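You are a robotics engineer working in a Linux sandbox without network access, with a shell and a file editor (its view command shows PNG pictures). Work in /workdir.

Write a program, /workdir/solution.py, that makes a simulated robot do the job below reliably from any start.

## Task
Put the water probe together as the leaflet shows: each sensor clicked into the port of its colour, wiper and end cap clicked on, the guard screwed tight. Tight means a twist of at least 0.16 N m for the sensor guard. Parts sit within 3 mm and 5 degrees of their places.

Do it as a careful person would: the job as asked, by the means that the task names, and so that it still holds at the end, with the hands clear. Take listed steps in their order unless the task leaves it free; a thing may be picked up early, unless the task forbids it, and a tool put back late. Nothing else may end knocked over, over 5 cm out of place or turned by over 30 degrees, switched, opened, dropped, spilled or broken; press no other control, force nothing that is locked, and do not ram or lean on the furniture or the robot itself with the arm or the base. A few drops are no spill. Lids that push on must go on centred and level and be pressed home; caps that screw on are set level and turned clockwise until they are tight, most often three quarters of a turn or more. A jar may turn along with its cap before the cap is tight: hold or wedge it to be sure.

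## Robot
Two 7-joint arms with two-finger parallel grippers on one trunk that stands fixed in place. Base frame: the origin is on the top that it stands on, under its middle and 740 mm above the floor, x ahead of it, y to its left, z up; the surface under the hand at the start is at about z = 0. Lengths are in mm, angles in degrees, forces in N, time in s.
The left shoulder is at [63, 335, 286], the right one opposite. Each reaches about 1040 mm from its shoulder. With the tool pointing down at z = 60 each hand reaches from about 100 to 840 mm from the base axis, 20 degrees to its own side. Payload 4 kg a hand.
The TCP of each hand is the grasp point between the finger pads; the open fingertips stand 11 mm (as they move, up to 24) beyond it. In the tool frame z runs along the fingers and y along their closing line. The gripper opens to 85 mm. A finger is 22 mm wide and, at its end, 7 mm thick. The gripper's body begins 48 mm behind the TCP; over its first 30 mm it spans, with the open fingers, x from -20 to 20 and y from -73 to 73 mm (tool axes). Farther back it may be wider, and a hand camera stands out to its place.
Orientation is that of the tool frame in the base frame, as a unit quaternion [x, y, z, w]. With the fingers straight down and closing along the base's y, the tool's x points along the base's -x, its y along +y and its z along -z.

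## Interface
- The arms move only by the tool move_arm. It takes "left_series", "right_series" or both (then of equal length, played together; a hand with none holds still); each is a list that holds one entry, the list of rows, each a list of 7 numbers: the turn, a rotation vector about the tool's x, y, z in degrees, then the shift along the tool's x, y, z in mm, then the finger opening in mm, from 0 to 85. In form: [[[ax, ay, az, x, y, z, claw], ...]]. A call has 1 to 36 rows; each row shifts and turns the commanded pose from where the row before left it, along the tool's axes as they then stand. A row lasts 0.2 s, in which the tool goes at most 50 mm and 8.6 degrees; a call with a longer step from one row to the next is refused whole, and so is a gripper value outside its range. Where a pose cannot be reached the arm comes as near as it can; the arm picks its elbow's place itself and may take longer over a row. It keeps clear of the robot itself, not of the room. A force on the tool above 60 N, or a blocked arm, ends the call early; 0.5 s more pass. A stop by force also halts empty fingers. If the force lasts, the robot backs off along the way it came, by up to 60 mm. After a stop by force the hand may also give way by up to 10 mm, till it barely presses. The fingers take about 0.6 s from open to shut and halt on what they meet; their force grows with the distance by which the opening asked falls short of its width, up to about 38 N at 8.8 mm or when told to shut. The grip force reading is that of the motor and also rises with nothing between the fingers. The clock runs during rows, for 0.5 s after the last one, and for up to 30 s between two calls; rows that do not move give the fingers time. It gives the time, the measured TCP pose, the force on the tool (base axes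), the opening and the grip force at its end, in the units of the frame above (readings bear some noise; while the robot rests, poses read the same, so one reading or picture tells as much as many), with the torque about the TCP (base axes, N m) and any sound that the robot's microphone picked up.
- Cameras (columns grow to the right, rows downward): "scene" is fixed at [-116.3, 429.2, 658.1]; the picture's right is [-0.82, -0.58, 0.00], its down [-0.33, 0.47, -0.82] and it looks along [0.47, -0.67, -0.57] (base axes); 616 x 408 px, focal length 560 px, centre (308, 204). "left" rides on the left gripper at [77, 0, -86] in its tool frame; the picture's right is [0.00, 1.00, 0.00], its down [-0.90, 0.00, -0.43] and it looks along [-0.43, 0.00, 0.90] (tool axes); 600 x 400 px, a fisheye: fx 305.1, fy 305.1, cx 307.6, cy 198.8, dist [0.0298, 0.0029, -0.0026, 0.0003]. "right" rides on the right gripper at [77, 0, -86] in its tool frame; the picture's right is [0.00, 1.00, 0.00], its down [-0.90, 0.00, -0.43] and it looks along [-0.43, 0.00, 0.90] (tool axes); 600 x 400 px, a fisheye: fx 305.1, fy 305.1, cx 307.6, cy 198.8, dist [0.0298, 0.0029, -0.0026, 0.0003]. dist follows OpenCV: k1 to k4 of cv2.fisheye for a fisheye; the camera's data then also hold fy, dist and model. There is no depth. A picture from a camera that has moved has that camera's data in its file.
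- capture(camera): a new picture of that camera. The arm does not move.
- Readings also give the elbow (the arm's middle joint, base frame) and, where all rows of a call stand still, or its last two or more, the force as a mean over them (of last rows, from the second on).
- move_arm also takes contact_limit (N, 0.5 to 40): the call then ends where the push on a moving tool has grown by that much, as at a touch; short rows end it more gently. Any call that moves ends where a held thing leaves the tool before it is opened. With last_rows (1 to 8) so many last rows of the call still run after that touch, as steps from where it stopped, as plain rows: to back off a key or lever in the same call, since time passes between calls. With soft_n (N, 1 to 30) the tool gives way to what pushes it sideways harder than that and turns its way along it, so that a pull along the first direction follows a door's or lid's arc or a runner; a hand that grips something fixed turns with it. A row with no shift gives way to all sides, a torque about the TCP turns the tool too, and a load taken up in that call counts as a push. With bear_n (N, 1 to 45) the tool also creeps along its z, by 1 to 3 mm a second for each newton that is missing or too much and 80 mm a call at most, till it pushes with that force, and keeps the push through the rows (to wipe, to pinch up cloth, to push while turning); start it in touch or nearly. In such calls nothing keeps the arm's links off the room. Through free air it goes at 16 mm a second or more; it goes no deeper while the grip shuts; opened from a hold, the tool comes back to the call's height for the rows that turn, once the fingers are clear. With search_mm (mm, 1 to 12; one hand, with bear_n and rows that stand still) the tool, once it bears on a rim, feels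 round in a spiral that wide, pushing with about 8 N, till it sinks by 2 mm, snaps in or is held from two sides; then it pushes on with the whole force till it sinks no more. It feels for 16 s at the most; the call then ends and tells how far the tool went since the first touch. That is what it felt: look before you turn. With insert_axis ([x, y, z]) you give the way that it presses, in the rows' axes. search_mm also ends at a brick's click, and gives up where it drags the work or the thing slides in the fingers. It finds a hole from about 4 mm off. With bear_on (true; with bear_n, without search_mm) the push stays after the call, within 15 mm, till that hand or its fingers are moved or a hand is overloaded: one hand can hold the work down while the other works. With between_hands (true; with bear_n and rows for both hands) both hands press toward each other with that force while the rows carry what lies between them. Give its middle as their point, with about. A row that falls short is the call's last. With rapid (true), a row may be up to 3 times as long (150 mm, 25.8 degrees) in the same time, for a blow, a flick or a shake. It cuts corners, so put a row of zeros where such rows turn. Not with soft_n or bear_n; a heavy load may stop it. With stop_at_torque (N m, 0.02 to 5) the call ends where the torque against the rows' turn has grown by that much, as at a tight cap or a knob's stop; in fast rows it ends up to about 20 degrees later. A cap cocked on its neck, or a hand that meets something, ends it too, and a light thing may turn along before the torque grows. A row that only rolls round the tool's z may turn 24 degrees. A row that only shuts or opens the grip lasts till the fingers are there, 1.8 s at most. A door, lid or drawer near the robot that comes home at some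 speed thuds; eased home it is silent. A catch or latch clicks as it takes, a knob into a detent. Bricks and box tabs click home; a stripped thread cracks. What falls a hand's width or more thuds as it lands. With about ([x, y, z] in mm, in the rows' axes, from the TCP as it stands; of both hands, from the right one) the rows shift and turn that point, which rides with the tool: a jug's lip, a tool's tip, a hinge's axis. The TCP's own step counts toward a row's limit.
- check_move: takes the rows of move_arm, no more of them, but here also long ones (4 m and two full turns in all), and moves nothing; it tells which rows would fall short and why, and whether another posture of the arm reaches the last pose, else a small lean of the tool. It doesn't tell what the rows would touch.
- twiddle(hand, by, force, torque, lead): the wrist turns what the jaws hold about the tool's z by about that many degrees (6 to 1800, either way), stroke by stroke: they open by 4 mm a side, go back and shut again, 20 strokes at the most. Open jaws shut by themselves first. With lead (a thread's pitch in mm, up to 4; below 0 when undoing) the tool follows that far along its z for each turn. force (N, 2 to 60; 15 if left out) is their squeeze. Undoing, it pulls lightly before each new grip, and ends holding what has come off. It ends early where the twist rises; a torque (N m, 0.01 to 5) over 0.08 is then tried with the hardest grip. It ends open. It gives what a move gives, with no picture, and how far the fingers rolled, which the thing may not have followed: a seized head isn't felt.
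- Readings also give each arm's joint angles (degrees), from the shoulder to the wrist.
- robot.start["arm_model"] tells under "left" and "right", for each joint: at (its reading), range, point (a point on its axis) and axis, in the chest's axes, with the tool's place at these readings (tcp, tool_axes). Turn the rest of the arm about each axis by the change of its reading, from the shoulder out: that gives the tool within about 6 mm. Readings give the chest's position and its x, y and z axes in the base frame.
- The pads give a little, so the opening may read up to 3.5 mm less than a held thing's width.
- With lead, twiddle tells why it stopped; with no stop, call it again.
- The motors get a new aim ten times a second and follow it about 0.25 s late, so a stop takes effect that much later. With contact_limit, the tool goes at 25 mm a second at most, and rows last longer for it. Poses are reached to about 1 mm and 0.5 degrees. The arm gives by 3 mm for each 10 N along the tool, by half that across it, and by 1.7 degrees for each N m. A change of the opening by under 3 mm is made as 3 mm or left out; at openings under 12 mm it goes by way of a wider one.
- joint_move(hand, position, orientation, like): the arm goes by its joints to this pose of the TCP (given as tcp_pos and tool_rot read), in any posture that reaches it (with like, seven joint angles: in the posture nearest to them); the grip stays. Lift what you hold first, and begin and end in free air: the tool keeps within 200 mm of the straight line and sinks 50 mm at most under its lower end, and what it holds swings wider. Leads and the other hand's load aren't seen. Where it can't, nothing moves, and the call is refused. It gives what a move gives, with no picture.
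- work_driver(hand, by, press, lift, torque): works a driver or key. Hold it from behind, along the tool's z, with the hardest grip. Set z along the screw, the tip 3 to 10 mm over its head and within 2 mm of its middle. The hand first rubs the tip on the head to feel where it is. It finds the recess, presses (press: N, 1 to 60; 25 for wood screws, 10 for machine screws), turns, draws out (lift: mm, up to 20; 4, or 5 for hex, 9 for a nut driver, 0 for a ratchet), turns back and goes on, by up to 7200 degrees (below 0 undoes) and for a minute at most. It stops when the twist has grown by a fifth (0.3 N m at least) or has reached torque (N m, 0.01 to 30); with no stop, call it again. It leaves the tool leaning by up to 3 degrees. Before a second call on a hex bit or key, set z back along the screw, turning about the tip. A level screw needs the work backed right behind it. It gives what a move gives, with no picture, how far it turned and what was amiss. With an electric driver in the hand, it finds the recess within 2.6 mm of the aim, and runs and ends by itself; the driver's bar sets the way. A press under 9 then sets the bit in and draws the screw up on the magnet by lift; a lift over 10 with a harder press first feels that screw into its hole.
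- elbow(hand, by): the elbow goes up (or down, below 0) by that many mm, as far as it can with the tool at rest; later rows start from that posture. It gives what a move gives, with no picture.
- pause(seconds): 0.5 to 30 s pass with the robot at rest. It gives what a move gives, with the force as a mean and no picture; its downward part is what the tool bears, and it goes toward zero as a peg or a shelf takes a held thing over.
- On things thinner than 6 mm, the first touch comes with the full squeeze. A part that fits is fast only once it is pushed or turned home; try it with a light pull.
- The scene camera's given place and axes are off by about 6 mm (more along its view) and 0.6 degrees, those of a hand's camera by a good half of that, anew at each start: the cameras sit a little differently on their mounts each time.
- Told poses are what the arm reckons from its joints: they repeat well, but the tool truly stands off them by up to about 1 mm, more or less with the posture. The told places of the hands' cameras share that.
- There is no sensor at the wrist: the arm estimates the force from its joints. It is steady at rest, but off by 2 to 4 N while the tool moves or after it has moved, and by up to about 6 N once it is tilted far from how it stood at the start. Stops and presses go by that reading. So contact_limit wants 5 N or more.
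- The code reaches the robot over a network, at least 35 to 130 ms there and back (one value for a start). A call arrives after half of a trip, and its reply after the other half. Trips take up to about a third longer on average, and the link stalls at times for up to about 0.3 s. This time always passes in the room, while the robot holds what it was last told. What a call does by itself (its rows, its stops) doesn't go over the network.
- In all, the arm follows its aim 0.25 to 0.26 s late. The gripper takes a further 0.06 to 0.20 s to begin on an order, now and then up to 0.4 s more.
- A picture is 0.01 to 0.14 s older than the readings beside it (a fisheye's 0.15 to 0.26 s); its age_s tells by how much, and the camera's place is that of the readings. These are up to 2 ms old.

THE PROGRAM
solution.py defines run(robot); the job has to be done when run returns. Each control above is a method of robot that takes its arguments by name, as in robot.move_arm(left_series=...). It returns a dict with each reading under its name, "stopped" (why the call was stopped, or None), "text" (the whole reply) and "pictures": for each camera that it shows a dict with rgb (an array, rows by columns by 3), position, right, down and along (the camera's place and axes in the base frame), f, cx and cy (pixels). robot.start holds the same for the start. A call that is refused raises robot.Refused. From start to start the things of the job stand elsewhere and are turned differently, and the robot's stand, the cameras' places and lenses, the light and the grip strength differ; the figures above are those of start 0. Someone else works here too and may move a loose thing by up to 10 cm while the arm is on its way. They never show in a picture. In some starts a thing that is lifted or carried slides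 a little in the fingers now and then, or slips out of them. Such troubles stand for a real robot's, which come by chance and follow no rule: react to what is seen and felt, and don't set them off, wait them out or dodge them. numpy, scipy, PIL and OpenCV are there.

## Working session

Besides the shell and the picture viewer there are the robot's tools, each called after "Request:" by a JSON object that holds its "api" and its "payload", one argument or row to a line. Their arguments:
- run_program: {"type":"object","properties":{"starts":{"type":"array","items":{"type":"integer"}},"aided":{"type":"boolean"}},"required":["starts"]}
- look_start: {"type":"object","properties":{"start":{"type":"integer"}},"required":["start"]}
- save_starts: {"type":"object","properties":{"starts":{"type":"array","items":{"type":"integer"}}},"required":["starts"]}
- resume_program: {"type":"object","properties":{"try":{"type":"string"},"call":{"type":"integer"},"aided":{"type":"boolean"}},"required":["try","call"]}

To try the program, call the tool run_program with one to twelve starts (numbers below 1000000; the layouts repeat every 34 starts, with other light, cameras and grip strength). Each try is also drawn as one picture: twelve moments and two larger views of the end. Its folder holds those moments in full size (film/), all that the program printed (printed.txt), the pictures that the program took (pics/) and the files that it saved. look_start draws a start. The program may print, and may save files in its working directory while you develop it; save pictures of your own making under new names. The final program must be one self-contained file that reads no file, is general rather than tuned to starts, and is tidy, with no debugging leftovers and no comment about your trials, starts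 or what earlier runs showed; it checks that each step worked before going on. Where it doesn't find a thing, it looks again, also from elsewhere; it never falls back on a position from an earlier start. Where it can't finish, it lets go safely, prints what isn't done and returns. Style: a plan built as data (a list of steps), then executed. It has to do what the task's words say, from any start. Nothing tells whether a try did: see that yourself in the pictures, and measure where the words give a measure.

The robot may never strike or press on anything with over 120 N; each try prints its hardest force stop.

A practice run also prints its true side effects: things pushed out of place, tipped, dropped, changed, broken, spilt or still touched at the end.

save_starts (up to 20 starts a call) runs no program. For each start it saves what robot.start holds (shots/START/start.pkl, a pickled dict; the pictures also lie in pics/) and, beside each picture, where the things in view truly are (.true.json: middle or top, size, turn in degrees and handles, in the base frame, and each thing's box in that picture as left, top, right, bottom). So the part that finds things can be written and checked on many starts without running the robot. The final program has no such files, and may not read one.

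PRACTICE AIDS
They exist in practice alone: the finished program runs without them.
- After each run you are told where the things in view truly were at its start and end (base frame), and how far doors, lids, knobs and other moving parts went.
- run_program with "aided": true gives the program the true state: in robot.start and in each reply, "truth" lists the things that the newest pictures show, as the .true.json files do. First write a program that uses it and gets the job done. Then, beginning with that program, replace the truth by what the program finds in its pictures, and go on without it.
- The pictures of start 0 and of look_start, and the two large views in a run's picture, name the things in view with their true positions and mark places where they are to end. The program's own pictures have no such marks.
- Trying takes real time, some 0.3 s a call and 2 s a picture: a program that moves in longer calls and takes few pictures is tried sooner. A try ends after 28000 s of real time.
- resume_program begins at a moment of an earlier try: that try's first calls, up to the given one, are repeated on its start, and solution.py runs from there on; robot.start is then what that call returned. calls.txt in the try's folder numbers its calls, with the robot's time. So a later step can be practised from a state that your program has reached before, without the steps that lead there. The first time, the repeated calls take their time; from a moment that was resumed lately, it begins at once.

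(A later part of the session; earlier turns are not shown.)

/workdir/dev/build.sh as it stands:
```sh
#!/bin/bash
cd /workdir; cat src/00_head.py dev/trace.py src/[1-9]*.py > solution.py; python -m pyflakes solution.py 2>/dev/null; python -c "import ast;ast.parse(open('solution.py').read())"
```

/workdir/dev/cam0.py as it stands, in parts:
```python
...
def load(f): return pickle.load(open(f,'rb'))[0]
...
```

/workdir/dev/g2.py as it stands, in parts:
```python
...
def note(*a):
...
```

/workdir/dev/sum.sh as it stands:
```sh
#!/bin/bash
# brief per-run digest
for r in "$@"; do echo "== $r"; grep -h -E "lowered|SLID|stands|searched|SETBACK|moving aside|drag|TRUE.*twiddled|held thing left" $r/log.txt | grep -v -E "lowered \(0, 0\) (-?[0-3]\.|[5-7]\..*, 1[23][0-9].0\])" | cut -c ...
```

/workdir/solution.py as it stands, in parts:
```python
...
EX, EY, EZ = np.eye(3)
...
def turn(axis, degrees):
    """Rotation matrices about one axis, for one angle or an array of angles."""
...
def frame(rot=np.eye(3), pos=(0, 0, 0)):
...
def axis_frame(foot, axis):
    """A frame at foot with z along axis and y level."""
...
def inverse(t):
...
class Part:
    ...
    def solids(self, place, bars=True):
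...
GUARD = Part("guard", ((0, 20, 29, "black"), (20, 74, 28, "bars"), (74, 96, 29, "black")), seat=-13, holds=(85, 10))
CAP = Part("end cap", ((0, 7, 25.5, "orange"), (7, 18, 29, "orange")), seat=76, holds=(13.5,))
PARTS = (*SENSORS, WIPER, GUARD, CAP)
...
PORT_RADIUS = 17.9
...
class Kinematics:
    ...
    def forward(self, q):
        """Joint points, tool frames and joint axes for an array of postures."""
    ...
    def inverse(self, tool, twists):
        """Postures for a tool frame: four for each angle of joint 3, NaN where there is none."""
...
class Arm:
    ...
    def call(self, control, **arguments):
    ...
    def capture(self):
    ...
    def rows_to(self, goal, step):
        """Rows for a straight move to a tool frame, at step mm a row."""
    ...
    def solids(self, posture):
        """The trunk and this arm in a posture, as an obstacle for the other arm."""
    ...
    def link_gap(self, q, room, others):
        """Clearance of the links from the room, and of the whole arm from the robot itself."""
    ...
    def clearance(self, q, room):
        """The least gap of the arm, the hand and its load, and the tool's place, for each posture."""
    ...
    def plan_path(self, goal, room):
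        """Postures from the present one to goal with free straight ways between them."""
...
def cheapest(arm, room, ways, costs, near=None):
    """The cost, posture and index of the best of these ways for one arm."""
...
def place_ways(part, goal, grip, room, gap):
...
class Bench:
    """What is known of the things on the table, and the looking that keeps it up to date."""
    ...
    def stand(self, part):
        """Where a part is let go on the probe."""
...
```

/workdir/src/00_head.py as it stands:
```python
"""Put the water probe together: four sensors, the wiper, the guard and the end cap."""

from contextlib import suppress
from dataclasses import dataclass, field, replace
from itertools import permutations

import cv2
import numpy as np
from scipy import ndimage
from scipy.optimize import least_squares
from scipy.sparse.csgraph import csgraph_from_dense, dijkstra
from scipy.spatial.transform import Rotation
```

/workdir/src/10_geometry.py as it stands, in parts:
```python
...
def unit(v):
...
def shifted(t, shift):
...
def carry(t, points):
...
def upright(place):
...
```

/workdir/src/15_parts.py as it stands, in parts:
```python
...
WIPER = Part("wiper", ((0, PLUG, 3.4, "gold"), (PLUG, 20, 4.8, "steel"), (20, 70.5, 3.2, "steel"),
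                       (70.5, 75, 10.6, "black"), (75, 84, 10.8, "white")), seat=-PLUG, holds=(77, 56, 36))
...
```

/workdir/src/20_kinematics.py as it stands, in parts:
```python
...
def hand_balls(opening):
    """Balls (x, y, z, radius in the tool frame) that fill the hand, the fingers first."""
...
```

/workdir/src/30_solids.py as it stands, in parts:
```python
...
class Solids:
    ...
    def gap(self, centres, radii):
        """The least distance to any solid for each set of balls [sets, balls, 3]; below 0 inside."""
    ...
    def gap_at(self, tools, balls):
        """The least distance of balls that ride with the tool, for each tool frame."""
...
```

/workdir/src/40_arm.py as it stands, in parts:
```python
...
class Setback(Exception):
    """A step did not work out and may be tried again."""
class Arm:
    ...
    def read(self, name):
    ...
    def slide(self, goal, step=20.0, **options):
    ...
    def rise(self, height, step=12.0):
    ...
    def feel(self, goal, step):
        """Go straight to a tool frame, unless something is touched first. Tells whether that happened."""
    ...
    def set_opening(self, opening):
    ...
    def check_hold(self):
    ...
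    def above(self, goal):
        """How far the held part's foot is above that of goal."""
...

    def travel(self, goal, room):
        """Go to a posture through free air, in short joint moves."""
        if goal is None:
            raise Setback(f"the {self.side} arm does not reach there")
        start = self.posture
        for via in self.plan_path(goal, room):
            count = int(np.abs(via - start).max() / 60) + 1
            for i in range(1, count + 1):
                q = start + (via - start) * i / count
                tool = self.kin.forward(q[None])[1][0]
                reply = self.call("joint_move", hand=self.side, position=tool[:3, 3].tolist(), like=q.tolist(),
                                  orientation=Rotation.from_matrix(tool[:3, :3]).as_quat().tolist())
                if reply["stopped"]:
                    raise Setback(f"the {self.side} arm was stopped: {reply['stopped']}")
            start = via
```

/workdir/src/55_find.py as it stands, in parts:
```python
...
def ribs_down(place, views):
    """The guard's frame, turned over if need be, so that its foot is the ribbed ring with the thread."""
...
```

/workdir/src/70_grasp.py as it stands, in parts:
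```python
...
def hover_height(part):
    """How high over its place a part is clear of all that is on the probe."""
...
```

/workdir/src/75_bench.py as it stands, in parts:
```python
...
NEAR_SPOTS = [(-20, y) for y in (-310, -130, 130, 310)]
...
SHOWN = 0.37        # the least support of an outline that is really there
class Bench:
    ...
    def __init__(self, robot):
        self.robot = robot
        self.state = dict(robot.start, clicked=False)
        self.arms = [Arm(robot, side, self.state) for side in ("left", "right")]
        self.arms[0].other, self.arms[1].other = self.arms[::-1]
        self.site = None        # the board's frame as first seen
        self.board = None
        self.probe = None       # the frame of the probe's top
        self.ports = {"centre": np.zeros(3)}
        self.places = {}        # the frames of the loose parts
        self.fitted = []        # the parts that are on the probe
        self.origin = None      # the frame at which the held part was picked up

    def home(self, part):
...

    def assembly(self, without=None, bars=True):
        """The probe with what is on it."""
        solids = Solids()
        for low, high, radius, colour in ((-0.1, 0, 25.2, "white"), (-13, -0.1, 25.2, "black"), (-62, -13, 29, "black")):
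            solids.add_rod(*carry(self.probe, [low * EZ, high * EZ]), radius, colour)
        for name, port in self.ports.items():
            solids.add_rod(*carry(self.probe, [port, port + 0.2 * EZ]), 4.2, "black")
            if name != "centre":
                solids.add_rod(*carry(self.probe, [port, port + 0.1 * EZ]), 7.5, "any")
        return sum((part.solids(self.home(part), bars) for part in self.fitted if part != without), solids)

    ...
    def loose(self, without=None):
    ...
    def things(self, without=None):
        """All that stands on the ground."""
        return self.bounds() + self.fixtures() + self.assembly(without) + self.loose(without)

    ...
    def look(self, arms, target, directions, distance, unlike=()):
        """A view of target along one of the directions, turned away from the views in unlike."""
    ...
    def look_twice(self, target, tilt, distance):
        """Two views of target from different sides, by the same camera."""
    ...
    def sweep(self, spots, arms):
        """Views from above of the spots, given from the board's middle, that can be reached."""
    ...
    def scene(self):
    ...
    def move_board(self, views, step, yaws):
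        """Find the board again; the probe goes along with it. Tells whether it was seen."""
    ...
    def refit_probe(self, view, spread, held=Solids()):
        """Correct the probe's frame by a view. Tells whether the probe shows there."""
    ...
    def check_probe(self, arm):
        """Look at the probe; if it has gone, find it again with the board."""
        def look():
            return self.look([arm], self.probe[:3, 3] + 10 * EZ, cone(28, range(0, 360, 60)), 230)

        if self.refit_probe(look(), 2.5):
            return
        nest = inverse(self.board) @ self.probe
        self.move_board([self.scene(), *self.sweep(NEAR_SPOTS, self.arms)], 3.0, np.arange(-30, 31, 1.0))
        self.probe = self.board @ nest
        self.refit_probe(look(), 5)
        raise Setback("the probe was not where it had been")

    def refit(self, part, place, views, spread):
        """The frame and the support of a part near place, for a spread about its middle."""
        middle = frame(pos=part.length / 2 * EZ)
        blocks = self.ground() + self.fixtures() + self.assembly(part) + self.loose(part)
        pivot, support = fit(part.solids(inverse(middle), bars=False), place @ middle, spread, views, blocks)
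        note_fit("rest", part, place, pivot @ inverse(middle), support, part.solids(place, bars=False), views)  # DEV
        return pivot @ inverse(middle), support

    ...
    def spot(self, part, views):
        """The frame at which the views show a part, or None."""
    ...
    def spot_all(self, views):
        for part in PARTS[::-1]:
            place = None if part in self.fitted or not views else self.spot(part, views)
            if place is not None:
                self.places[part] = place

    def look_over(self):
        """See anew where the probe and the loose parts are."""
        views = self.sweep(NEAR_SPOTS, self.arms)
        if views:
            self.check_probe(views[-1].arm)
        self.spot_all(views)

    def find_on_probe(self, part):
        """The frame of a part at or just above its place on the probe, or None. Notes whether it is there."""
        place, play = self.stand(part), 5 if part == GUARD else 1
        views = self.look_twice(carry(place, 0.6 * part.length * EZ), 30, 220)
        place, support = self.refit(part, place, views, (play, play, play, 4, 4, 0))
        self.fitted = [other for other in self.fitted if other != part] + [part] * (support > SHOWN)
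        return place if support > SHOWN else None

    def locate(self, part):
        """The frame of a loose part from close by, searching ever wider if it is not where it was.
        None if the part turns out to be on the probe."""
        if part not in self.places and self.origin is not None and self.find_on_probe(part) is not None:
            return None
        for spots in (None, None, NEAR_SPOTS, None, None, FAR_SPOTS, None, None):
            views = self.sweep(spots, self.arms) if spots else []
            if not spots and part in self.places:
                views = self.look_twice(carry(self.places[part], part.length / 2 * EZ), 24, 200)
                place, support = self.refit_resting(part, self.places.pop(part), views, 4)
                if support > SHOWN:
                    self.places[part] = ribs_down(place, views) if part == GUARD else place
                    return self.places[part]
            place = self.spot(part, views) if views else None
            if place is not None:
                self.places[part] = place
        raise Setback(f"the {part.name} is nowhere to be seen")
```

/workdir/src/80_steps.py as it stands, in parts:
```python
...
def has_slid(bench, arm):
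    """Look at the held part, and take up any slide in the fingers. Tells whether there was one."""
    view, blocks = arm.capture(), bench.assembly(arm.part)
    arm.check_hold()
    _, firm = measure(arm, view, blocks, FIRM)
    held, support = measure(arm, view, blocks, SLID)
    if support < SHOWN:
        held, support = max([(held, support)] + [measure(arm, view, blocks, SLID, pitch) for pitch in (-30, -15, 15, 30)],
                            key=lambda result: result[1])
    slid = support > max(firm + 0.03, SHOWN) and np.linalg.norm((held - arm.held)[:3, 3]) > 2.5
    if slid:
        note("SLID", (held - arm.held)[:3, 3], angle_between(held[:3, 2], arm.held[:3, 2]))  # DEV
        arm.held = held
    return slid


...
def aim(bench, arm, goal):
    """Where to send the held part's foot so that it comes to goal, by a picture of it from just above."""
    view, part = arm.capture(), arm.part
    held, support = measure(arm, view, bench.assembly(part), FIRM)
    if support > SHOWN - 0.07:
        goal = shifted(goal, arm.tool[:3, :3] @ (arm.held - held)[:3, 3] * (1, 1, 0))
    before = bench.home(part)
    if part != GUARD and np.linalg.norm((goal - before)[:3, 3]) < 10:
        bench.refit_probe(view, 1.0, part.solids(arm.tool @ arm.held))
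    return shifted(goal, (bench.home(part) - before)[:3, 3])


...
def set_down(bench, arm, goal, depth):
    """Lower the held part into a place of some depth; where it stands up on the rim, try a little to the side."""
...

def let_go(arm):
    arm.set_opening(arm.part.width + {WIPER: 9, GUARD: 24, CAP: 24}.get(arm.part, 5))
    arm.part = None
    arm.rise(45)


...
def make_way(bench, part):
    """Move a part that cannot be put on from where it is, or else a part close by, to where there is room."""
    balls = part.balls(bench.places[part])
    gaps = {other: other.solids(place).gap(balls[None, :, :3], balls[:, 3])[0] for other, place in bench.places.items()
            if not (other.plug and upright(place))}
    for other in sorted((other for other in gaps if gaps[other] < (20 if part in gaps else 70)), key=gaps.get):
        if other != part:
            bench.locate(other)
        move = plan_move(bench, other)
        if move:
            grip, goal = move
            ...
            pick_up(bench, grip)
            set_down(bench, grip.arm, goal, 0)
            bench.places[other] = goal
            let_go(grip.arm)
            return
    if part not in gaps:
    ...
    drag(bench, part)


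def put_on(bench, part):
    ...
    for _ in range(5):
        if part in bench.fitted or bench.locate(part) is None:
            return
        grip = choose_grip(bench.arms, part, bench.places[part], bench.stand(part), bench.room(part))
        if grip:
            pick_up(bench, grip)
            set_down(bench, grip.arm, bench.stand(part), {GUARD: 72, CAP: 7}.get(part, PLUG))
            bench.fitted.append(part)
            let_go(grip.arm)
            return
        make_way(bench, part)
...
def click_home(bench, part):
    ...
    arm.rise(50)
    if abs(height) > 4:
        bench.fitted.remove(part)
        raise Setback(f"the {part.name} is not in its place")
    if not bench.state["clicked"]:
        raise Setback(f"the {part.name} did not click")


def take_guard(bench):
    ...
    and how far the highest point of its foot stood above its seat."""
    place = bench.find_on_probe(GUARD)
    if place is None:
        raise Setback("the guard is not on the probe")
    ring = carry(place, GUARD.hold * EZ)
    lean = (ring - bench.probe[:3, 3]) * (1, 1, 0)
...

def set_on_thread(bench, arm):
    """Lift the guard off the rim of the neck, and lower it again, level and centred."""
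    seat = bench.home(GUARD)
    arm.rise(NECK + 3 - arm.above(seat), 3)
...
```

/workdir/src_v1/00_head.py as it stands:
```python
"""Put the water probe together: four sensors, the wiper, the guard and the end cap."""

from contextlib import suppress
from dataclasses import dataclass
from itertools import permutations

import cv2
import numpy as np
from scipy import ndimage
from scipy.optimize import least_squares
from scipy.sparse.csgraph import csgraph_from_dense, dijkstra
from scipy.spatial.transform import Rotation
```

```bash
cd /workdir; sed -n 466,478p runs/029_start29/log.txt | cut -c1-220; sed -n 404,413p runs/029_start29/log.txt | cut -c1-220;  grep " r joint" runs/029_start29/log.txt | awk -F'#' '$2+0<312' | tail -2 | cut -c1-200; sed -n 305,314p runs/029_start29/calls.txt; python - <<'E'
import pickle
s=pickle.load(open('/workdir/shots/29/start.pkl','rb'))
print(s['arm_model']['left']['range'])
E
```

```text
  #295 588s r joint  p[ 209.5 -653.   378.6] z[-0.36, -0.69, -0.63] F[ 1.4  2.5 -2.1] w85.1 g0.1 q[ 57  27 110 117  27  54 -17] dq 1  
  #296 591s r joint  p[ 200.  -600.1  399.5] z[0.0, -0.0, -1.0] F[ 1.3 -1.  -4.4] w85.1 g0.0 q[ 57   5 129  92  -4  91 -18] dq 8  
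  #297 595s l joint  p[ 261.9 -139.1  222.5] z[0.02, -0.26, -0.96] F[-0.4 -0.4 -0.8] w85.1 g0.0 q[  28   33  -55   96   30   52 -123] dq 1  
  view 72 (call 298)
>> fit117 probe  s=0.50 c[ 271.3 -170.2   83.1] tilt 0.0 head -0.2 foot moved [-0.4 -0.5  0. ] err [-0.7 -0.2 -0.4] T0/-90 v[72]
  #299 596s l move_  p[ 262.1 -138.8  222.6] z[0.02, -0.26, -0.96] F[-0.5 -0.4 -0.7] w82.6 g0.1 q[  28   33  -55   96   30   52 -123]   
  #300 599s l joint  p[ 198.9 -258.2  160. ] z[0.01, -0.4, -0.91] F[-0.1  0.4 -1.3] w82.6 g0.1 q[  50   40  -38   93   34   34 -126] dq 3  
  #301 600s l joint  p[ 182.8 -288.5   94.6] z[0.0, -0.44, -0.9] F[-0.8 -0.7 -1. ] w82.6 g0.1 q[  58   46  -30   93   39   23 -129] dq 3  
  view 73 (call 302)
>> fit118 rest guard s=0.58 c[ 220.1 -300.5   37.1] tilt 90.2 head -156.6 foot moved [-1.4  0.   0. ] err [-1.9  0.5  0.1] T90/115 v[73]
  #303 602s l move_ {'contact_limit': 6} p[ 183.1 -302.6   66.2] z[0.0, -0.44, -0.9] F[-0.3  0.4 -0.6] w82.6 g0.0 q[  60   50  -27   91   40   21 -130]   
  view 74 (call 304)
>> fit119 rest guard s=0.55 c[ 220.5 -300.5   37.1] tilt 90.3 head -156.5 foot moved [0.3 0.1 0. ] err [-1.5  0.5  0.1] T90/115 v[74]
  view 63 (call 261)
>> fit97 rest guard s=0.59 c[ 221.6 -300.6   36.9] tilt 90.3 head -156.7 foot moved [ 0.6  0.  -0.2] err [-0.4  0.4 -0.1] T90/115 v[62, 63]
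>> fit98 rest guard s=0.59 c[ 221.6 -300.6   37.1] tilt 90.3 head -156.7 foot moved [ 0. -0. -0.] err [-0.4  0.4  0.1] T90/115 v[62, 63]
>> ribs [6.7 2.1] [cpu 106]
>> grip cost 105.29 [cpu 110]
>> grip left 85 82 lean 100.0 -0.98 [4.  0.  9.2] [cpu 110]
  #262 503s l move_  p[200.3 369.1 399.8] z[-0.0, -0.0, -1.0] F[ 0.7 -0.7 -1.7] w85.1 g0.0 q[-15 -23   0 106   0  97 -14]   
  #263 506s r joint  p[ 199.6 -599.9  399.7] z[0.0, -0.0, -1.0] F[ 1.6 -0.1 -1.7] w85.1 g0.1 q[  12   30  119   92  154 -102  104] dq 3  
  #264 509s l joint  p[261.  246.7 257.2] z[-0.32, 0.32, -0.89] F[ 0.1  1.1 -0.1] w85.1 g0.2 q[ 22  12 -10 110   8  85 -30] dq 0  
  #265 512s l joint  p[ 292.8 -147.   222.9] z[-0.22, -0.15, -0.96] F[-0.4  0.3 -2.3] w85.1 g0.0 q[ 42  36 -23  77  -2  68 -32] dq 1  
  #295 588s r joint  p[ 209.5 -653.   378.6] z[-0.36, -0.69, -0.63] F[ 1.4  2.5 -2.1] w85.1 g0.1 q[ 57  27 110 117  27  54 -17] dq 1  
  #296 591s r joint  p[ 200.  -600.1  399.5] z[0.0, -0.0, -1.0] F[ 1.3 -1.  -4.4] w85.1 g0.0 q[ 57   5 129  92  -4  91 -18] dq 8  
305 604.0 s move_arm
306 605.5 s move_arm
307 606.9 s move_arm
308 610.0 s joint_move
309 613.0 s joint_move
310 616.0 s joint_move
311 617.9 s joint_move
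312 618.8 s move_arm
313 621.9 s move_arm
314 624.3 s move_arm
[[-175.0, 175.0], [-126.0, 126.0], [-175.0, 175.0], [2.0, 145.0], [-175.0, 175.0], [-117.0, 117.0], [-175.0, 175.0]]
```

```bash
cd /workdir; cat > dev/x_ref.py <<'E'

def run(robot):
    b=Bench(robot); L,R=b.arms
    b.site=b.board=frame(pos=(287,-170,0)); b.probe=frame(pos=(271.3,-170.2,83.1))
    PORTS=dict(red=(1,-1),blue=(1,1),green=(-1,-1),yellow=(-1,1))
    b.ports.update({c:np.array([*o,0])*PORT_RADIUS/2**.5 for c,o in PORTS.items()})
    b.fitted=list(PARTS[:5]); b.places[CAP]=frame(pos=(363,-183,8))
    a=turn(EZ,-156.5)@EX
    place=axis_frame(np.array([220.5,-300.5,37.1+45])-48*a,a)
    L.part=replace(GUARD,holds=(85,)); L.held=inverse(L.tool)@place; L.opening=0
    room=b.room()
    _,posture,_=cheapest(L,room,*place_ways(L.part,b.stand(GUARD),inverse(L.held),room,-1.0))
    path=L.plan_path(posture,room); print('path',np.array(path))
    def jm(q):
        tool=L.kin.forward(q[None])[1][0]
        others=R.solids(R.posture)
        print('to',q,tool[:3,3],'linkgap',L.link_gap(q[None],room,others),'clear',L.clearance(q[None],room)[0],end=' ')
        try:
            r=L.call("joint_move", hand='left', position=tool[:3, 3].tolist(), like=q.tolist(),orientation=Rotation.from_matrix(tool[:3, :3]).as_quat().tolist())
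            print('ok',L.posture); return True
        except Setback as e:
            print(e); return False
    start=L.posture
    for via in path:
        count=int(np.abs(via-start).max()/60)+1
        for i in range(1,count+1):
            q=start+(via-start)*i/count
            if not jm(q):
                q0=L.posture
                for s in (.2,.4,.6,.8,1):
                    if not jm(q0+(q-q0)*s):
                        print(robot.check_move(left_series=[[[float(x) for x in r] for r in L.rows_to(L.kin.forward((q0+(q-q0)*s)[None])[1][0],20)]])['text'])
                robot.capture(camera='scene')
        start=via
E
cat src/00_head.py dev/trace.py src/[1-9]*.py dev/x_ref.py > solution.py
```

```text
(no output)
```

Request:
{"api": "resume_program", "payload": {
  "try": "029_start29",
  "call": 307,
  "aided": true
}}

```text
start 29: the program ran to its end; ended at 625 s after 12 calls; force stops 0; side effects: wp guard is still touched; picture: runs/030_start29/film.png
truly, at the start (base frame, mm): blue sensor middle [212.0, -20.0, 40.0], turned -90.0 degrees; red sensor middle [212.0, -110.0, 43.0], turned -90.0 degrees; yellow sensor middle [212.0, -65.0, 44.0], turned -90.0 degrees; green sensor middle [212.0, 25.0, 44.0], turned -90.0 degrees; wiper middle [199.0, 88.0, 8.0], turned -136.0 degrees; sensor guard middle [223.0, -303.0, 37.0], turned -172.0 degrees; end cap middle [363.0, -183.0, 17.0], turned 11.0 degrees; water probe leaflet middle [490.0, -182.0, 143.0], turned -90.0 degrees; probe body middle [272.0, -170.0, 46.0], turned -90.0 degrees; grey work board middle [287.0, -170.0, 11.0], turned -90.0 degrees
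truly, at the end (base frame, mm): blue sensor middle [285.0, -157.0, 101.0], turned -81.0 degrees; red sensor middle [285.0, -182.0, 104.0], turned -90.0 degrees; yellow sensor middle [260.0, -157.0, 105.0], turned -150.0 degrees; green sensor middle [260.0, -182.0, 105.0], turned -90.0 degrees; wiper middle [272.0, -170.0, 113.0], turned -118.0 degrees; sensor guard middle [272.0, -171.0, 219.0], turned 64.0 degrees; end cap middle [363.0, -183.0, 17.0], turned 11.0 degrees; probe body middle [272.0, -170.0, 46.0], turned -90.0 degrees; grey work board middle [287.0, -170.0, 11.0], turned -90.0 degrees; water probe leaflet middle [490.0, -182.0, 143.0], turned -90.0 degrees
path [[  40.5   32.4  -40.    92.9   -0.9   26.6  -99.4]
 [  44.2   30.3  -16.   109.6  -87.7   31.7  -20.4]
 [  40.6   31.2   -8.   118.9 -106.5   54.    -7.2]
 [  31.2   54.3   -8.   131.7 -119.1   97.     8.4]
 [  31.2   57.    -8.   131.2 -118.5   97.8   10.5]]
to [ 40.5  32.4 -40.   92.9  -0.9  26.6 -99.4] [ 200.5 -282.6  264.4] linkgap [36.6] clear [36.6] ok [ 39.8  32.7 -40.9  92.8  -0.1  26.7 -99.8]
to [ 42.4  31.4 -28.  101.2 -44.3  29.2 -59.9] [ 173.1 -249.5  232.6] linkgap [43.9] clear [43.9] ok [ 42.5  31.4 -27.8 100.9 -43.5  29.5 -60.6]
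to [ 44.2  30.3 -16.  109.6 -87.7  31.7 -20.4] [ 219.1 -252.3  238.4] linkgap [68.9] clear [31.3] ok [ 42.8  30.5 -18.1 109.4 -86.7  30.7 -20.9]
to [  40.6   31.2   -8.   118.9 -106.5   54.    -7.2] [ 237.3 -221.8  272.1] linkgap [99.6] clear [35.8] ok [  39.9   31.2   -8.8  118.7 -106.2   53.6   -7.4]
to [  31.2   54.3   -8.   131.7 -119.1   97.     8.4] [ 273.3 -160.8  274.4] linkgap [100.3] clear [31.8] joint_move was refused: it found no way there; nothing moved
to [  38.2   35.8   -8.6  121.3 -108.8   62.3   -4.2] [ 229.3 -213.6  265.9] linkgap [100.6] clear [32.4] ok [  37.1   35.9  -10.1  121.5 -108.9   61.4   -3.7]
to [  36.4   40.4   -8.5  123.9 -111.3   70.9   -1.1] [ 228.4 -204.1  264.9] linkgap [105.7] clear [30.7] ok [  35.5   40.4   -9.6  123.9 -111.2   70.1   -0.9]
to [  34.7   45.1   -8.3  126.5 -113.9   79.6    2.1] [ 235.9 -192.7  267.5] linkgap [100.3] clear [29.] ok [  34.1   45.4   -9.   126.5 -114.    79.4    2.7]
to [  33.    49.7   -8.2  129.1 -116.5   88.3    5.3] [ 251.2 -178.6  271.2] linkgap [98.6] clear [29.] ok [  31.9   49.9   -9.4  129.  -116.2   87.4    5.6]
to [  31.2   54.3   -8.   131.7 -119.1   97.     8.4] [ 273.3 -160.8  274.4] linkgap [100.3] clear [31.8] ok [  30.1   54.6   -9.3  131.6 -118.7   96.1    8.8]
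to [  31.2   57.    -8.   131.2 -118.5   97.8   10.5] [ 272.7 -160.8  259.5] linkgap [97.] clear [17.7] ok [  30.3   57.3   -9.2  131.  -118.2   96.9   10.7]
```

```bash
cd /workdir; python - <<'E'
import re
def sub(f,a,b,n=1):
    s=open(f).read(); assert s.count(a)>=1,(f,a); open(f,'w').write(s.replace(a,b) if n==0 else s.replace(a,b,n))
f='src/40_arm.py'
s=open(f).read(); i=s.index("    def travel(self")
s=s[:i]+'''    def step_to(self, posture, halvings=3):
        """A joint move. One that is refused is made in halves, and the shortest as a straight move."""
        tool = self.kin.forward(posture[None])[1][0]
        try:
            reply = self.call("joint_move", hand=self.side, position=tool[:3, 3].tolist(), like=posture.tolist(),
                              orientation=Rotation.from_matrix(tool[:3, :3]).as_quat().tolist())
        except Setback:
            note("REFUSED", halvings, posture)  # DEV
            if halvings:
                self.step_to((self.posture + posture) / 2, halvings - 1)
                self.step_to(posture, halvings - 1)
                return
            if np.abs(posture - self.posture).max() > 12:
                raise
            reply = self.slide(tool, 10)
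        if reply["stopped"]:
            raise Setback(f"the {self.side} arm was stopped: {reply['stopped']}")

    def travel(self, goal, room):
        """Go to a posture through free air, in short joint moves."""
        if goal is None:
            raise Setback(f"the {self.side} arm does not reach there")
        start = self.posture
        for via in self.plan_path(goal, room):
            count = int(np.abs(via - start).max() / 60) + 1
            for i in range(1, count + 1):
                self.step_to(start + (via - start) * i / count)
            start = via

    def withdraw(self, room):
        """Draw the empty hand back the way that leaves it most room: upwards, or more along its fingers."""
        tool, balls = self.tool, hand_balls(np.clip(self.read("gripper_width"), 0, 85))
        shifts = [55 * unit(up * EZ - (1 - up) * tool[:3, 2]) for up in (1, 0.75, 0.5, 0.25, 0)]
        gaps = np.array([room.gap_at([shifted(tool, share * shift) for share in np.linspace(0, 1, 9)], balls)
                         for shift in shifts])
        scores = np.minimum(gaps, 12).sum(axis=1) + 50 * np.minimum(gaps.min(axis=1), 1) - np.arange(len(shifts))
        self.slide(shifted(tool, shifts[np.argmax(scores)]), 12)
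'''
open(f,'w').write(s)

f='src/75_bench.py'
sub(f,'''        self.places = {}        # the frames of the loose parts
        self.fitted = []        # the parts that are on the probe
''','''        self.places = {}        # the frames of the loose parts
        self.fitted = []        # the parts that are fast on the probe
''')
sub(f,'''    def assembly(self, without=None, bars=True):
        """The probe with what is on it."""
''','''    def on_probe(self, part):
        """Whether a part stands loose at its place on the probe."""
        return part in self.places and np.linalg.norm((self.places[part] - self.stand(part))[:3, 3]) < 20

    def fasten(self, part):
        del self.places[part]
        self.fitted.append(part)

    def assembly(self, bars=True):
        """The probe with what is fast on it."""
''')
sub(f,"for part in self.fitted if part != without), solids)","for part in self.fitted), solids)")
sub(f,"self.assembly(without) + self.loose(without)","self.assembly() + self.loose(without)")
sub(f,"self.assembly(part) + self.loose(part)","self.assembly() + self.loose(part)")
sub(f,"place = None if part in self.fitted or not views else self.spot(part, views)","place = None if part in self.fitted or self.on_probe(part) or not views else self.spot(part, views)")
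sub(f,'''        if views:
            self.check_probe(views[-1].arm)
''','''        if views and not self.on_probe(GUARD):
            with suppress(Setback):
                self.check_probe(views[-1].arm)
''')
sub(f,'''        nest = inverse(self.board) @ self.probe
        self.move_board([self.scene(), *self.sweep(NEAR_SPOTS, self.arms)], 3.0, np.arange(-30, 31, 1.0))
        self.probe = self.board @ nest
        self.refit_probe(look(), 5)
''','''        before = self.board
        self.move_board([self.scene(), *self.sweep(NEAR_SPOTS, self.arms)], 3.0, np.arange(-30, 31, 1.0))
        probe = self.board @ inverse(before) @ self.probe
        if np.linalg.norm((probe - self.probe)[:3, 3]) > 4:
            self.probe = probe
        self.refit_probe(look(), 5)
''')
s=open(f).read(); i=s.index("    def find_on_probe"); j=s.index("        for spots in (None, None, NEAR")
s=s[:i]+'''    def find_on_probe(self, part):
        """Look for a part at or just above its place on the probe. Tells whether it is there."""
        place, play = self.stand(part), 5 if part == GUARD else 1
        views = self.look_twice(carry(place, 0.6 * part.length * EZ), 30, 220)
        place, support = self.refit(part, place, views, (play, play, play, 4, 4, 0))
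        self.places.pop(part, None)
        if support > SHOWN:
            self.places[part] = place
        return self.on_probe(part)

    def locate(self, part):
        """Find a loose part from close by, searching ever wider if it is not where it was."""
        lost = part not in self.places and self.origin is not None
        if (lost or self.on_probe(part)) and self.find_on_probe(part):
            return
'''+s[j:]
s=s.replace('''                    self.places[part] = ribs_down(place, views) if part == GUARD else place
                    return self.places[part]
''','''                    self.places[part] = ribs_down(place, views) if part == GUARD else place
                    return
''')
open(f,'w').write(s)

f='src/80_steps.py'
sub(f,"bench.assembly(arm.part)","bench.assembly()")
sub(f,"bench.assembly(part)","bench.assembly()")
sub(f,'''def let_go(arm):
    arm.set_opening(arm.part.width + {WIPER: 9, GUARD: 24, CAP: 24}.get(arm.part, 5))
    arm.part = None
    arm.rise(45)
''','''def let_go(bench, arm, place):
    """Open the fingers, leave the held part standing at place, and draw the hand back."""
    part, arm.part = arm.part, None
    bench.places[next(known for known in PARTS if known == part)] = place
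    arm.set_opening(part.width + {WIPER: 9, GUARD: 24, CAP: 24}.get(part, 5))
    arm.withdraw(bench.room())
''')
sub(f,'''            bench.places[other] = goal
            let_go(grip.arm)
''','''            let_go(bench, grip.arm, goal)
''')
sub(f,'''        if part in bench.fitted or bench.locate(part) is None:
            return
''','''        bench.locate(part)
        if bench.on_probe(part):
            return
''')
sub(f,'''            bench.fitted.append(part)
            let_go(grip.arm)
''','''            let_go(bench, grip.arm, bench.stand(part))
''')
sub(f,'''    if abs(height) > 4:
        bench.fitted.remove(part)
''','''    if abs(height) > 4:
        del bench.places[part]
''')
sub(f,'''        raise Setback(f"the {part.name} did not click")
''','''        raise Setback(f"the {part.name} did not click")
    bench.fasten(part)
''')
sub(f,'''    place = bench.find_on_probe(GUARD)
    if place is None:
        raise Setback("the guard is not on the probe")
''','''    if not bench.find_on_probe(GUARD):
        raise Setback("the guard is not on the probe")
    place = bench.places[GUARD]
''')
sub(f,'''        set_on_thread(bench, arm)
        let_go(arm)
''','''        set_on_thread(bench, arm)
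        let_go(bench, arm, bench.stand(part))
''')
sub(f,'''    let_go(arm)
    place = bench.find_on_probe(part)
    if not tight or place is None or place[2, 3] > bench.home(part)[2, 3] + 3.5:
        raise Setback("the guard is not screwed home")
''','''    let_go(bench, arm, bench.home(part))
    if not (tight and bench.find_on_probe(part) and bench.places[part][2, 3] < bench.home(part)[2, 3] + 3.5):
        raise Setback("the guard is not screwed home")
    bench.fasten(part)
''')
E
grep -n "fitted" src/*.py; grep -n "def back_off" -A22 src/80_steps.py
```

```text
src/75_bench.py:21:        self.fitted = []        # the parts that are fast on the probe
src/75_bench.py:37:        self.fitted.append(part)
src/75_bench.py:48:        return sum((part.solids(self.home(part), bars) for part in self.fitted), solids)
src/75_bench.py:210:            place = None if part in self.fitted or self.on_probe(part) or not views else self.spot(part, views)
src/80_steps.py:391:        if part and part not in bench.fitted:
387:def back_off(bench):
388-    """Put back what is held, and raise the hands."""
389-    for arm in bench.arms:
390-        part = arm.part
391-        if part and part not in bench.fitted:
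392-            with suppress(Setback):
393-                arm.rise(np.clip(hover_height(part) - arm.above(bench.home(part)), 0, 100))
394-                arm.check_hold()
395-                set_down(bench, arm, bench.origin, part.plug * upright(bench.origin))
396-            with suppress(Setback):
397-                arm.check_hold()
398-                sink(arm, shifted(arm.tool @ arm.held, -arm.above(bench.origin) * EZ))
399-                bench.places[part] = bench.origin
400-        arm.part = None
401-        if arm.tool[2, 3] < 250:
402-            if arm.read("gripper_width") > 4:
403-                arm.set_opening(min(arm.read("gripper_width") + 8, 85))
404-            arm.rise(50)
405-
406-
```

```bash
cd /workdir; cat > dev/sub.py <<'E'
def sub(f,a,b,n=1):
    f='/workdir/src/'+f if '/' not in f else f
    s=open(f).read(); assert s.count(a)>=1,(f,a); open(f,'w').write(s.replace(a,b) if n==0 else s.replace(a,b,n))
def cut(f,a,b,new):
    f='/workdir/src/'+f
    s=open(f).read(); i=s.index(a); j=s.index(b,i+1) if b else len(s); open(f,'w').write(s[:i]+new+s[j:])
E
python - <<'E'
exec(open('dev/sub.py').read())
f='80_steps.py'
sub(f,"bench.places[next(known for known in PARTS if known == part)] = place","bench.places[part] = place")
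sub(f,'''    gaps = {other: other.solids(place).gap(balls[None, :, :3], balls[:, 3])[0] for other, place in bench.places.items()
            if not (other.plug and upright(place))}
''','''    gaps = {other: other.solids(bench.places[other]).gap(balls[None, :, :3], balls[:, 3])[0] for other in PARTS
            if other in bench.places and not (other.plug and upright(bench.places[other]))}
''')
sub(f,'''    if abs(height) > 4:
        del bench.places[part]
''','''    if abs(height) > 4:
''')
cut(f,"def back_off",None,'''def put_back(bench, arm):
    """Set the held part down where it was picked up, or else lower it to what is below."""
    part, origin = arm.part, bench.origin
    for _ in range(2):
        with suppress(Setback):
            arm.check_hold()
            arm.rise(np.clip(hover_height(part) - arm.above(bench.home(part)), 0, 100))
            set_down(bench, arm, origin, part.plug * upright(origin))
            let_go(bench, arm, origin)
            return
    arm.check_hold()
    balls = part.balls(arm.tool @ arm.held)
    lowest = shifted(arm.tool, -(balls[:, 2] - balls[:, 3]).min() * EZ)
    for _ in range(3):
        arm.feel(lowest, 5)


def back_off(bench):
    """Put back what is carried, and draw back the hands."""
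    for arm in bench.arms:
        if arm.part and arm.part not in bench.places:
            with suppress(Setback):
                put_back(bench, arm)
        arm.part = None
        if arm.tool[2, 3] < 250:
            if arm.read("gripper_width") > 4:
                arm.set_opening(min(arm.read("gripper_width") + 8, 85))
            arm.withdraw(bench.room())


''')
sub('75_bench.py','''        raise Setback(f"the {part.name} is nowhere to be seen")''','''        if not self.find_on_probe(part):
            raise Setback(f"the {part.name} is nowhere to be seen")''')
E
sed -i 's/held thing left"/held thing left|REFUSED"/' dev/sum.sh; dev/build.sh
```

```text
(no output)
```

Request:
{"api": "run_program", "payload": {
  "starts": [12,29,24,32,25,27],
  "aided": true
}}

```text
start 12: the program ran to its end; ended at 803 s after 374 calls; force stops 0; side effects: none; picture: runs/031_start12/film.png
truly, at the start (base frame, mm): blue sensor middle [212.0, -20.0, 40.0], turned -90.0 degrees; red sensor middle [212.0, -110.0, 43.0], turned -90.0 degrees; yellow sensor middle [212.0, -65.0, 44.0], turned -90.0 degrees; green sensor middle [212.0, 25.0, 44.0], turned -90.0 degrees; wiper middle [244.0, 68.0, 12.0], turned 44.0 degrees; sensor guard middle [207.0, -334.0, 37.0], turned 180.0 degrees; end cap middle [359.0, -207.0, 17.0], turned 160.0 degrees; water probe leaflet middle [499.0, -188.0, 143.0], turned -90.0 degrees; probe body middle [272.0, -170.0, 46.0], turned -90.0 degrees; grey work board middle [287.0, -170.0, 11.0], turned -90.0 degrees
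truly, at the end (base frame, mm): blue sensor middle [284.0, -155.0, 101.0], turned -77.0 degrees; red sensor middle [283.0, -180.0, 104.0], turned -91.0 degrees; yellow sensor middle [259.0, -155.0, 105.0], turned -150.0 degrees; green sensor middle [258.0, -180.0, 105.0], turned -91.0 degrees; wiper middle [271.0, -167.0, 113.0], turned 76.0 degrees; sensor guard middle [271.0, -167.0, 118.0], turned 129.0 degrees; end cap middle [271.0, -167.0, 168.0], turned 128.0 degrees
Done: find the probe and its parts.
Done: click in the red sensor.
Done: click in the blue sensor.
Done: click in the green sensor.
Done: click in the yellow sensor.
Done: click in the wiper.
Setback, trying to screw the guard tight: the left arm finds no free way.
Done: screw the guard tight.
Done: click on the end cap.
Done: take the hands clear.
The probe is put together.

start 29: the program ran to its end; ended at 788 s after 365 calls; force stops 0; side effects: none; picture: runs/031_start29/film.png
truly, at the start (base frame, mm): blue sensor middle [212.0, -20.0, 40.0], turned -90.0 degrees; red sensor middle [212.0, -110.0, 43.0], turned -90.0 degrees; yellow sensor middle [212.0, -65.0, 44.0], turned -90.0 degrees; green sensor middle [212.0, 25.0, 44.0], turned -90.0 degrees; wiper middle [199.0, 88.0, 8.0], turned -136.0 degrees; sensor guard middle [223.0, -303.0, 37.0], turned -172.0 degrees; end cap middle [363.0, -183.0, 17.0], turned 11.0 degrees; water probe leaflet middle [490.0, -182.0, 143.0], turned -90.0 degrees; probe body middle [272.0, -170.0, 46.0], turned -90.0 degrees; grey work board middle [287.0, -170.0, 11.0], turned -90.0 degrees
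truly, at the end (base frame, mm): blue sensor middle [282.0, -163.0, 101.0], turned -88.0 degrees; red sensor middle [276.0, -187.0, 104.0], turned -102.0 degrees; yellow sensor middle [257.0, -157.0, 105.0], turned -163.0 degrees; green sensor middle [252.0, -182.0, 105.0], turned -103.0 degrees; wiper middle [267.0, -172.0, 113.0], turned -72.0 degrees; sensor guard middle [267.0, -172.0, 118.0], turned 56.0 degrees; end cap middle [267.0, -172.0, 168.0], turned 42.0 degrees
Done: find the probe and its parts.
Done: click in the red sensor.
Done: click in the blue sensor.
Done: click in the green sensor.
Done: click in the yellow sensor.
Done: click in the wiper.
Done: screw the guard tight.
Done: click on the end cap.
Done: take the hands clear.
The probe is put together.

start 24: the program ran to its end; ended at 652 s after 305 calls; force stops 0; side effects: none; picture: runs/031_start24/film.png
truly, at the start (base frame, mm): blue sensor middle [212.0, -20.0, 40.0], turned -90.0 degrees; red sensor middle [212.0, -110.0, 43.0], turned -90.0 degrees; yellow sensor middle [212.0, -65.0, 44.0], turned -90.0 degrees; green sensor middle [212.0, 25.0, 44.0], turned -90.0 degrees; wiper middle [243.0, -16.0, 16.0], turned 167.0 degrees; sensor guard middle [208.0, -301.0, 37.0], turned 149.0 degrees; end cap middle [349.0, -287.0, 17.0], turned 83.0 degrees; water probe leaflet middle [491.0, -157.0, 143.0], turned -92.0 degrees; probe body middle [272.0, -170.0, 46.0], turned -90.0 degrees
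truly, at the end (base frame, mm): blue sensor middle [285.0, -159.0, 101.0], turned -78.0 degrees; red sensor middle [284.0, -184.0, 104.0], turned -93.0 degrees; yellow sensor middle [260.0, -157.0, 105.0], turned -152.0 degrees; green sensor middle [259.0, -182.0, 105.0], turned -93.0 degrees; wiper middle [272.0, -171.0, 113.0], turned -67.0 degrees; sensor guard middle [272.0, -171.0, 118.0], turned -114.0 degrees; end cap middle [272.0, -171.0, 168.0], turned 81.0 degrees
Done: find the probe and its parts.
Done: click in the red sensor.
Done: click in the blue sensor.
Done: click in the green sensor.
Done: click in the yellow sensor.
Done: click in the wiper.
Done: screw the guard tight.
Done: click on the end cap.
Done: take the hands clear.
The probe is put together.

start 32: the program ran to its end; ended at 761 s after 370 calls; force stops 0; side effects: none; picture: runs/031_start32/film.png
truly, at the start (base frame, mm): blue sensor middle [212.0, -20.0, 40.0], turned -90.0 degrees; red sensor middle [212.0, -110.0, 43.0], turned -90.0 degrees; yellow sensor middle [212.0, -65.0, 44.0], turned -90.0 degrees; green sensor middle [212.0, 25.0, 44.0], turned -90.0 degrees; wiper middle [233.0, 68.0, 12.0], turned 89.0 degrees; sensor guard middle [231.0, -276.0, 37.0], turned 131.0 degrees; end cap middle [344.0, -281.0, 17.0], turned 23.0 degrees; water probe leaflet middle [499.0, -253.0, 143.0], turned -90.0 degrees; probe body middle [272.0, -170.0, 46.0], turned -90.0 degrees; grey work board middle [287.0, -170.0, 11.0], turned -90.0 degrees
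truly, at the end (base frame, mm): blue sensor middle [284.0, -158.0, 101.0], turned -105.0 degrees; red sensor middle [284.0, -183.0, 104.0], turned -90.0 degrees; yellow sensor middle [259.0, -158.0, 105.0], turned -90.0 degrees; green sensor middle [259.0, -183.0, 105.0], turned -104.0 degrees; wiper middle [272.0, -170.0, 113.0], turned 75.0 degrees; sensor guard middle [272.0, -170.0, 118.0], turned -98.0 degrees; end cap middle [272.0, -170.0, 168.0], turned 35.0 degrees
Done: find the probe and its parts.
Done: click in the red sensor.
Done: click in the blue sensor.
Done: click in the green sensor.
Done: click in the yellow sensor.
Done: click in the wiper.
Done: screw the guard tight.
Setback, trying to click on the end cap: the end cap is no longer where it was.
Done: click on the end cap.
Done: take the hands clear.
The probe is put together.

start 25: the program ran to its end; ended at 800 s after 408 calls; force stops 0; side effects: none; picture: runs/031_start25/film.png
truly, at the start (base frame, mm): blue sensor middle [212.0, 180.0, 40.0], turned -90.0 degrees; red sensor middle [212.0, 90.0, 43.0], turned -90.0 degrees; yellow sensor middle [212.0, 135.0, 44.0], turned -90.0 degrees; green sensor middle [212.0, 225.0, 44.0], turned -90.0 degrees; wiper middle [299.0, 152.0, 16.0], turned 98.0 degrees; sensor guard middle [224.0, -223.0, 35.0], turned -90.0 degrees; end cap middle [368.0, 48.0, 17.0], turned 143.0 degrees; water probe leaflet middle [501.0, 39.0, 143.0], turned -91.0 degrees; probe body middle [272.0, 30.0, 46.0], turned -90.0 degrees; grey work board middle [287.0, 30.0, 11.0], turned -90.0 degrees
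truly, at the end (base frame, mm): blue sensor middle [284.0, 43.0, 101.0], turned -103.0 degrees; red sensor middle [285.0, 18.0, 104.0], turned -104.0 degrees; yellow sensor middle [259.0, 42.0, 105.0], turned -103.0 degrees; green sensor middle [260.0, 17.0, 105.0], turned -74.0 degrees; wiper middle [272.0, 30.0, 113.0], turned -63.0 degrees; sensor guard middle [272.0, 30.0, 118.0], turned 64.0 degrees; end cap middle [272.0, 30.0, 168.0], turned 144.0 degrees
Done: find the probe and its parts.
Done: click in the red sensor.
Done: click in the blue sensor.
Done: click in the green sensor.
Done: click in the yellow sensor.
Done: click in the wiper.
Setback, trying to screw the guard tight: the right arm finds no free way.
Setback, trying to screw the guard tight: the right arm finds no free way.
Done: screw the guard tight.
Done: click on the end cap.
Done: take the hands clear.
The probe is put together.

start 27: the program ran to its end; ended at 895 s after 447 calls; force stops 0; side effects: none; picture: runs/031_start27/film.png
truly, at the start (base frame, mm): blue sensor middle [212.0, 180.0, 40.0], turned -90.0 degrees; red sensor middle [212.0, 90.0, 43.0], turned -90.0 degrees; yellow sensor middle [212.0, 135.0, 44.0], turned -90.0 degrees; green sensor middle [212.0, 225.0, 44.0], turned -90.0 degrees; wiper middle [236.0, -33.0, 16.0], turned 91.0 degrees; sensor guard middle [367.0, -195.0, 37.0], turned -1.0 degrees; end cap middle [353.0, 40.0, 17.0], turned 89.0 degrees; water probe leaflet middle [494.0, 30.0, 143.0], turned -90.0 degrees; probe body middle [272.0, 30.0, 46.0], turned -90.0 degrees; grey work board middle [287.0, 30.0, 11.0], turned -90.0 degrees
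truly, at the end (base frame, mm): blue sensor middle [285.0, 43.0, 101.0], turned -80.0 degrees; red sensor middle [284.0, 18.0, 104.0], turned -79.0 degrees; yellow sensor middle [260.0, 45.0, 105.0], turned 175.0 degrees; wiper middle [272.0, 31.0, 113.0], turned 35.0 degrees; sensor guard middle [272.0, 31.0, 118.0], turned 64.0 degrees; end cap middle [272.0, 31.0, 168.0], turned 84.0 degrees
Done: find the probe and its parts.
Done: click in the red sensor.
Done: click in the blue sensor.
Done: click in the green sensor.
Done: click in the yellow sensor.
Done: click in the wiper.
Done: screw the guard tight.
Setback, trying to click on the end cap: the left arm was stopped: stopped (left hand): the held thing left the tool; the commanded pose is now the measured one.
Setback, trying to click on the end cap: the right arm was stopped: stopped (right hand): the held thing left the tool; the commanded pose is now the measured one.
Setback, trying to click on the end cap: the end cap is no longer where it was.
Done: click on the end cap.
Done: take the hands clear.
The probe is put together.
```

```bash
cd /workdir; dev/sum.sh runs/031*
```

```text
== runs/031_start12
 lowered (0, 0) 10.54  [ 0.5 -0.4] TRUE [285.0, -184.0, 115.0] tilt 0 yaw -90.0 
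 lowered (2, 0) 0.74  [ 0.5 -0.6] TRUE [285.0, -182.0, 105.0] tilt 0 yaw -90.0 
 SETBACK the left arm finds no free way 
 guard stands at 13.28 
 neck searched 11.38 TRUE [273.0, -167.0, 130.0] tilt 2 yaw 149.0 
 guard stands at 10.02 
== runs/031_start24
 guard stands at 5.36 
== runs/031_start25
 SETBACK the right arm finds no free way 
 SETBACK the right arm finds no free way 
 SLID [ 1.5  1.  -2.5] 1.57 
 REFUSED 3 [  1.4  50.3 -15.4 135.7 -76.6  85.5  -4.9] 
 SLID [ 1.3  0.7 -2.3] 0.99 
 guard stands at 6.19 
== runs/031_start27
 lowered (0, 0) 12.23  [-0.2  1.1] TRUE [273.0, 34.0, 125.0] tilt 1 yaw 38.0 
 lowered (2, 0) 1.46  [-0.5 -0.1] TRUE [272.0, 30.0, 114.0] tilt 1 yaw 38.0 
 SLID [ 0.9 -1.1  2.4] 2.16 
 guard stands at 10.69 
 neck searched 8.42 TRUE [270.0, 28.0, 129.0] tilt 3 yaw 75.0 
 guard stands at 5.66 
#331 711s l joint  p[350.4  37.7  84.1] z[-0.16, 0.14, -0.98] F[ 0.3 -1.3 -0.8] w0.0 g29.7 q[  80   52   62  100  -44   72 -144] dq 6 stopped (left 
 SETBACK the left arm was stopped: stopped (left hand): the held thing left the tool; the commanded pose is now the measured one 
#367 770s r joint  p[352.5  37.6  82.2] z[-0.16, 0.13, -0.98] F[0.3 0.3 1. ] w0.0 g25.9 q[ 23  43 -32  98  14  45  82] dq 15 stopped (right hand): t
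 SETBACK the right arm was stopped: stopped (right hand): the held thing left the tool; the commanded pose is now the measured one 
 SETBACK the end cap is no longer where it was 
== runs/031_start29
 REFUSED 3 [  30.    51.3  -16.7  128.8   55.5  -86.6 -166.8] 
 SLID [ 2.6 -1.1  8. ] 6.0 
 guard stands at 11.68 
 neck searched 10.19 TRUE [273.0, -172.0, 130.0] tilt 3 yaw 76.0 
 guard stands at 7.47 
 SLID [-0.   0.7  3.4] 2.47 
== runs/031_start32
 SLID [-1.2 -0.6  3.4] 2.93 
 guard stands at 11.71 
 neck searched 10.63 TRUE [272.0, -171.0, 130.0] tilt 2 yaw -74.0 
 guard stands at 8.03 
 SETBACK the end cap is no longer where it was 
```

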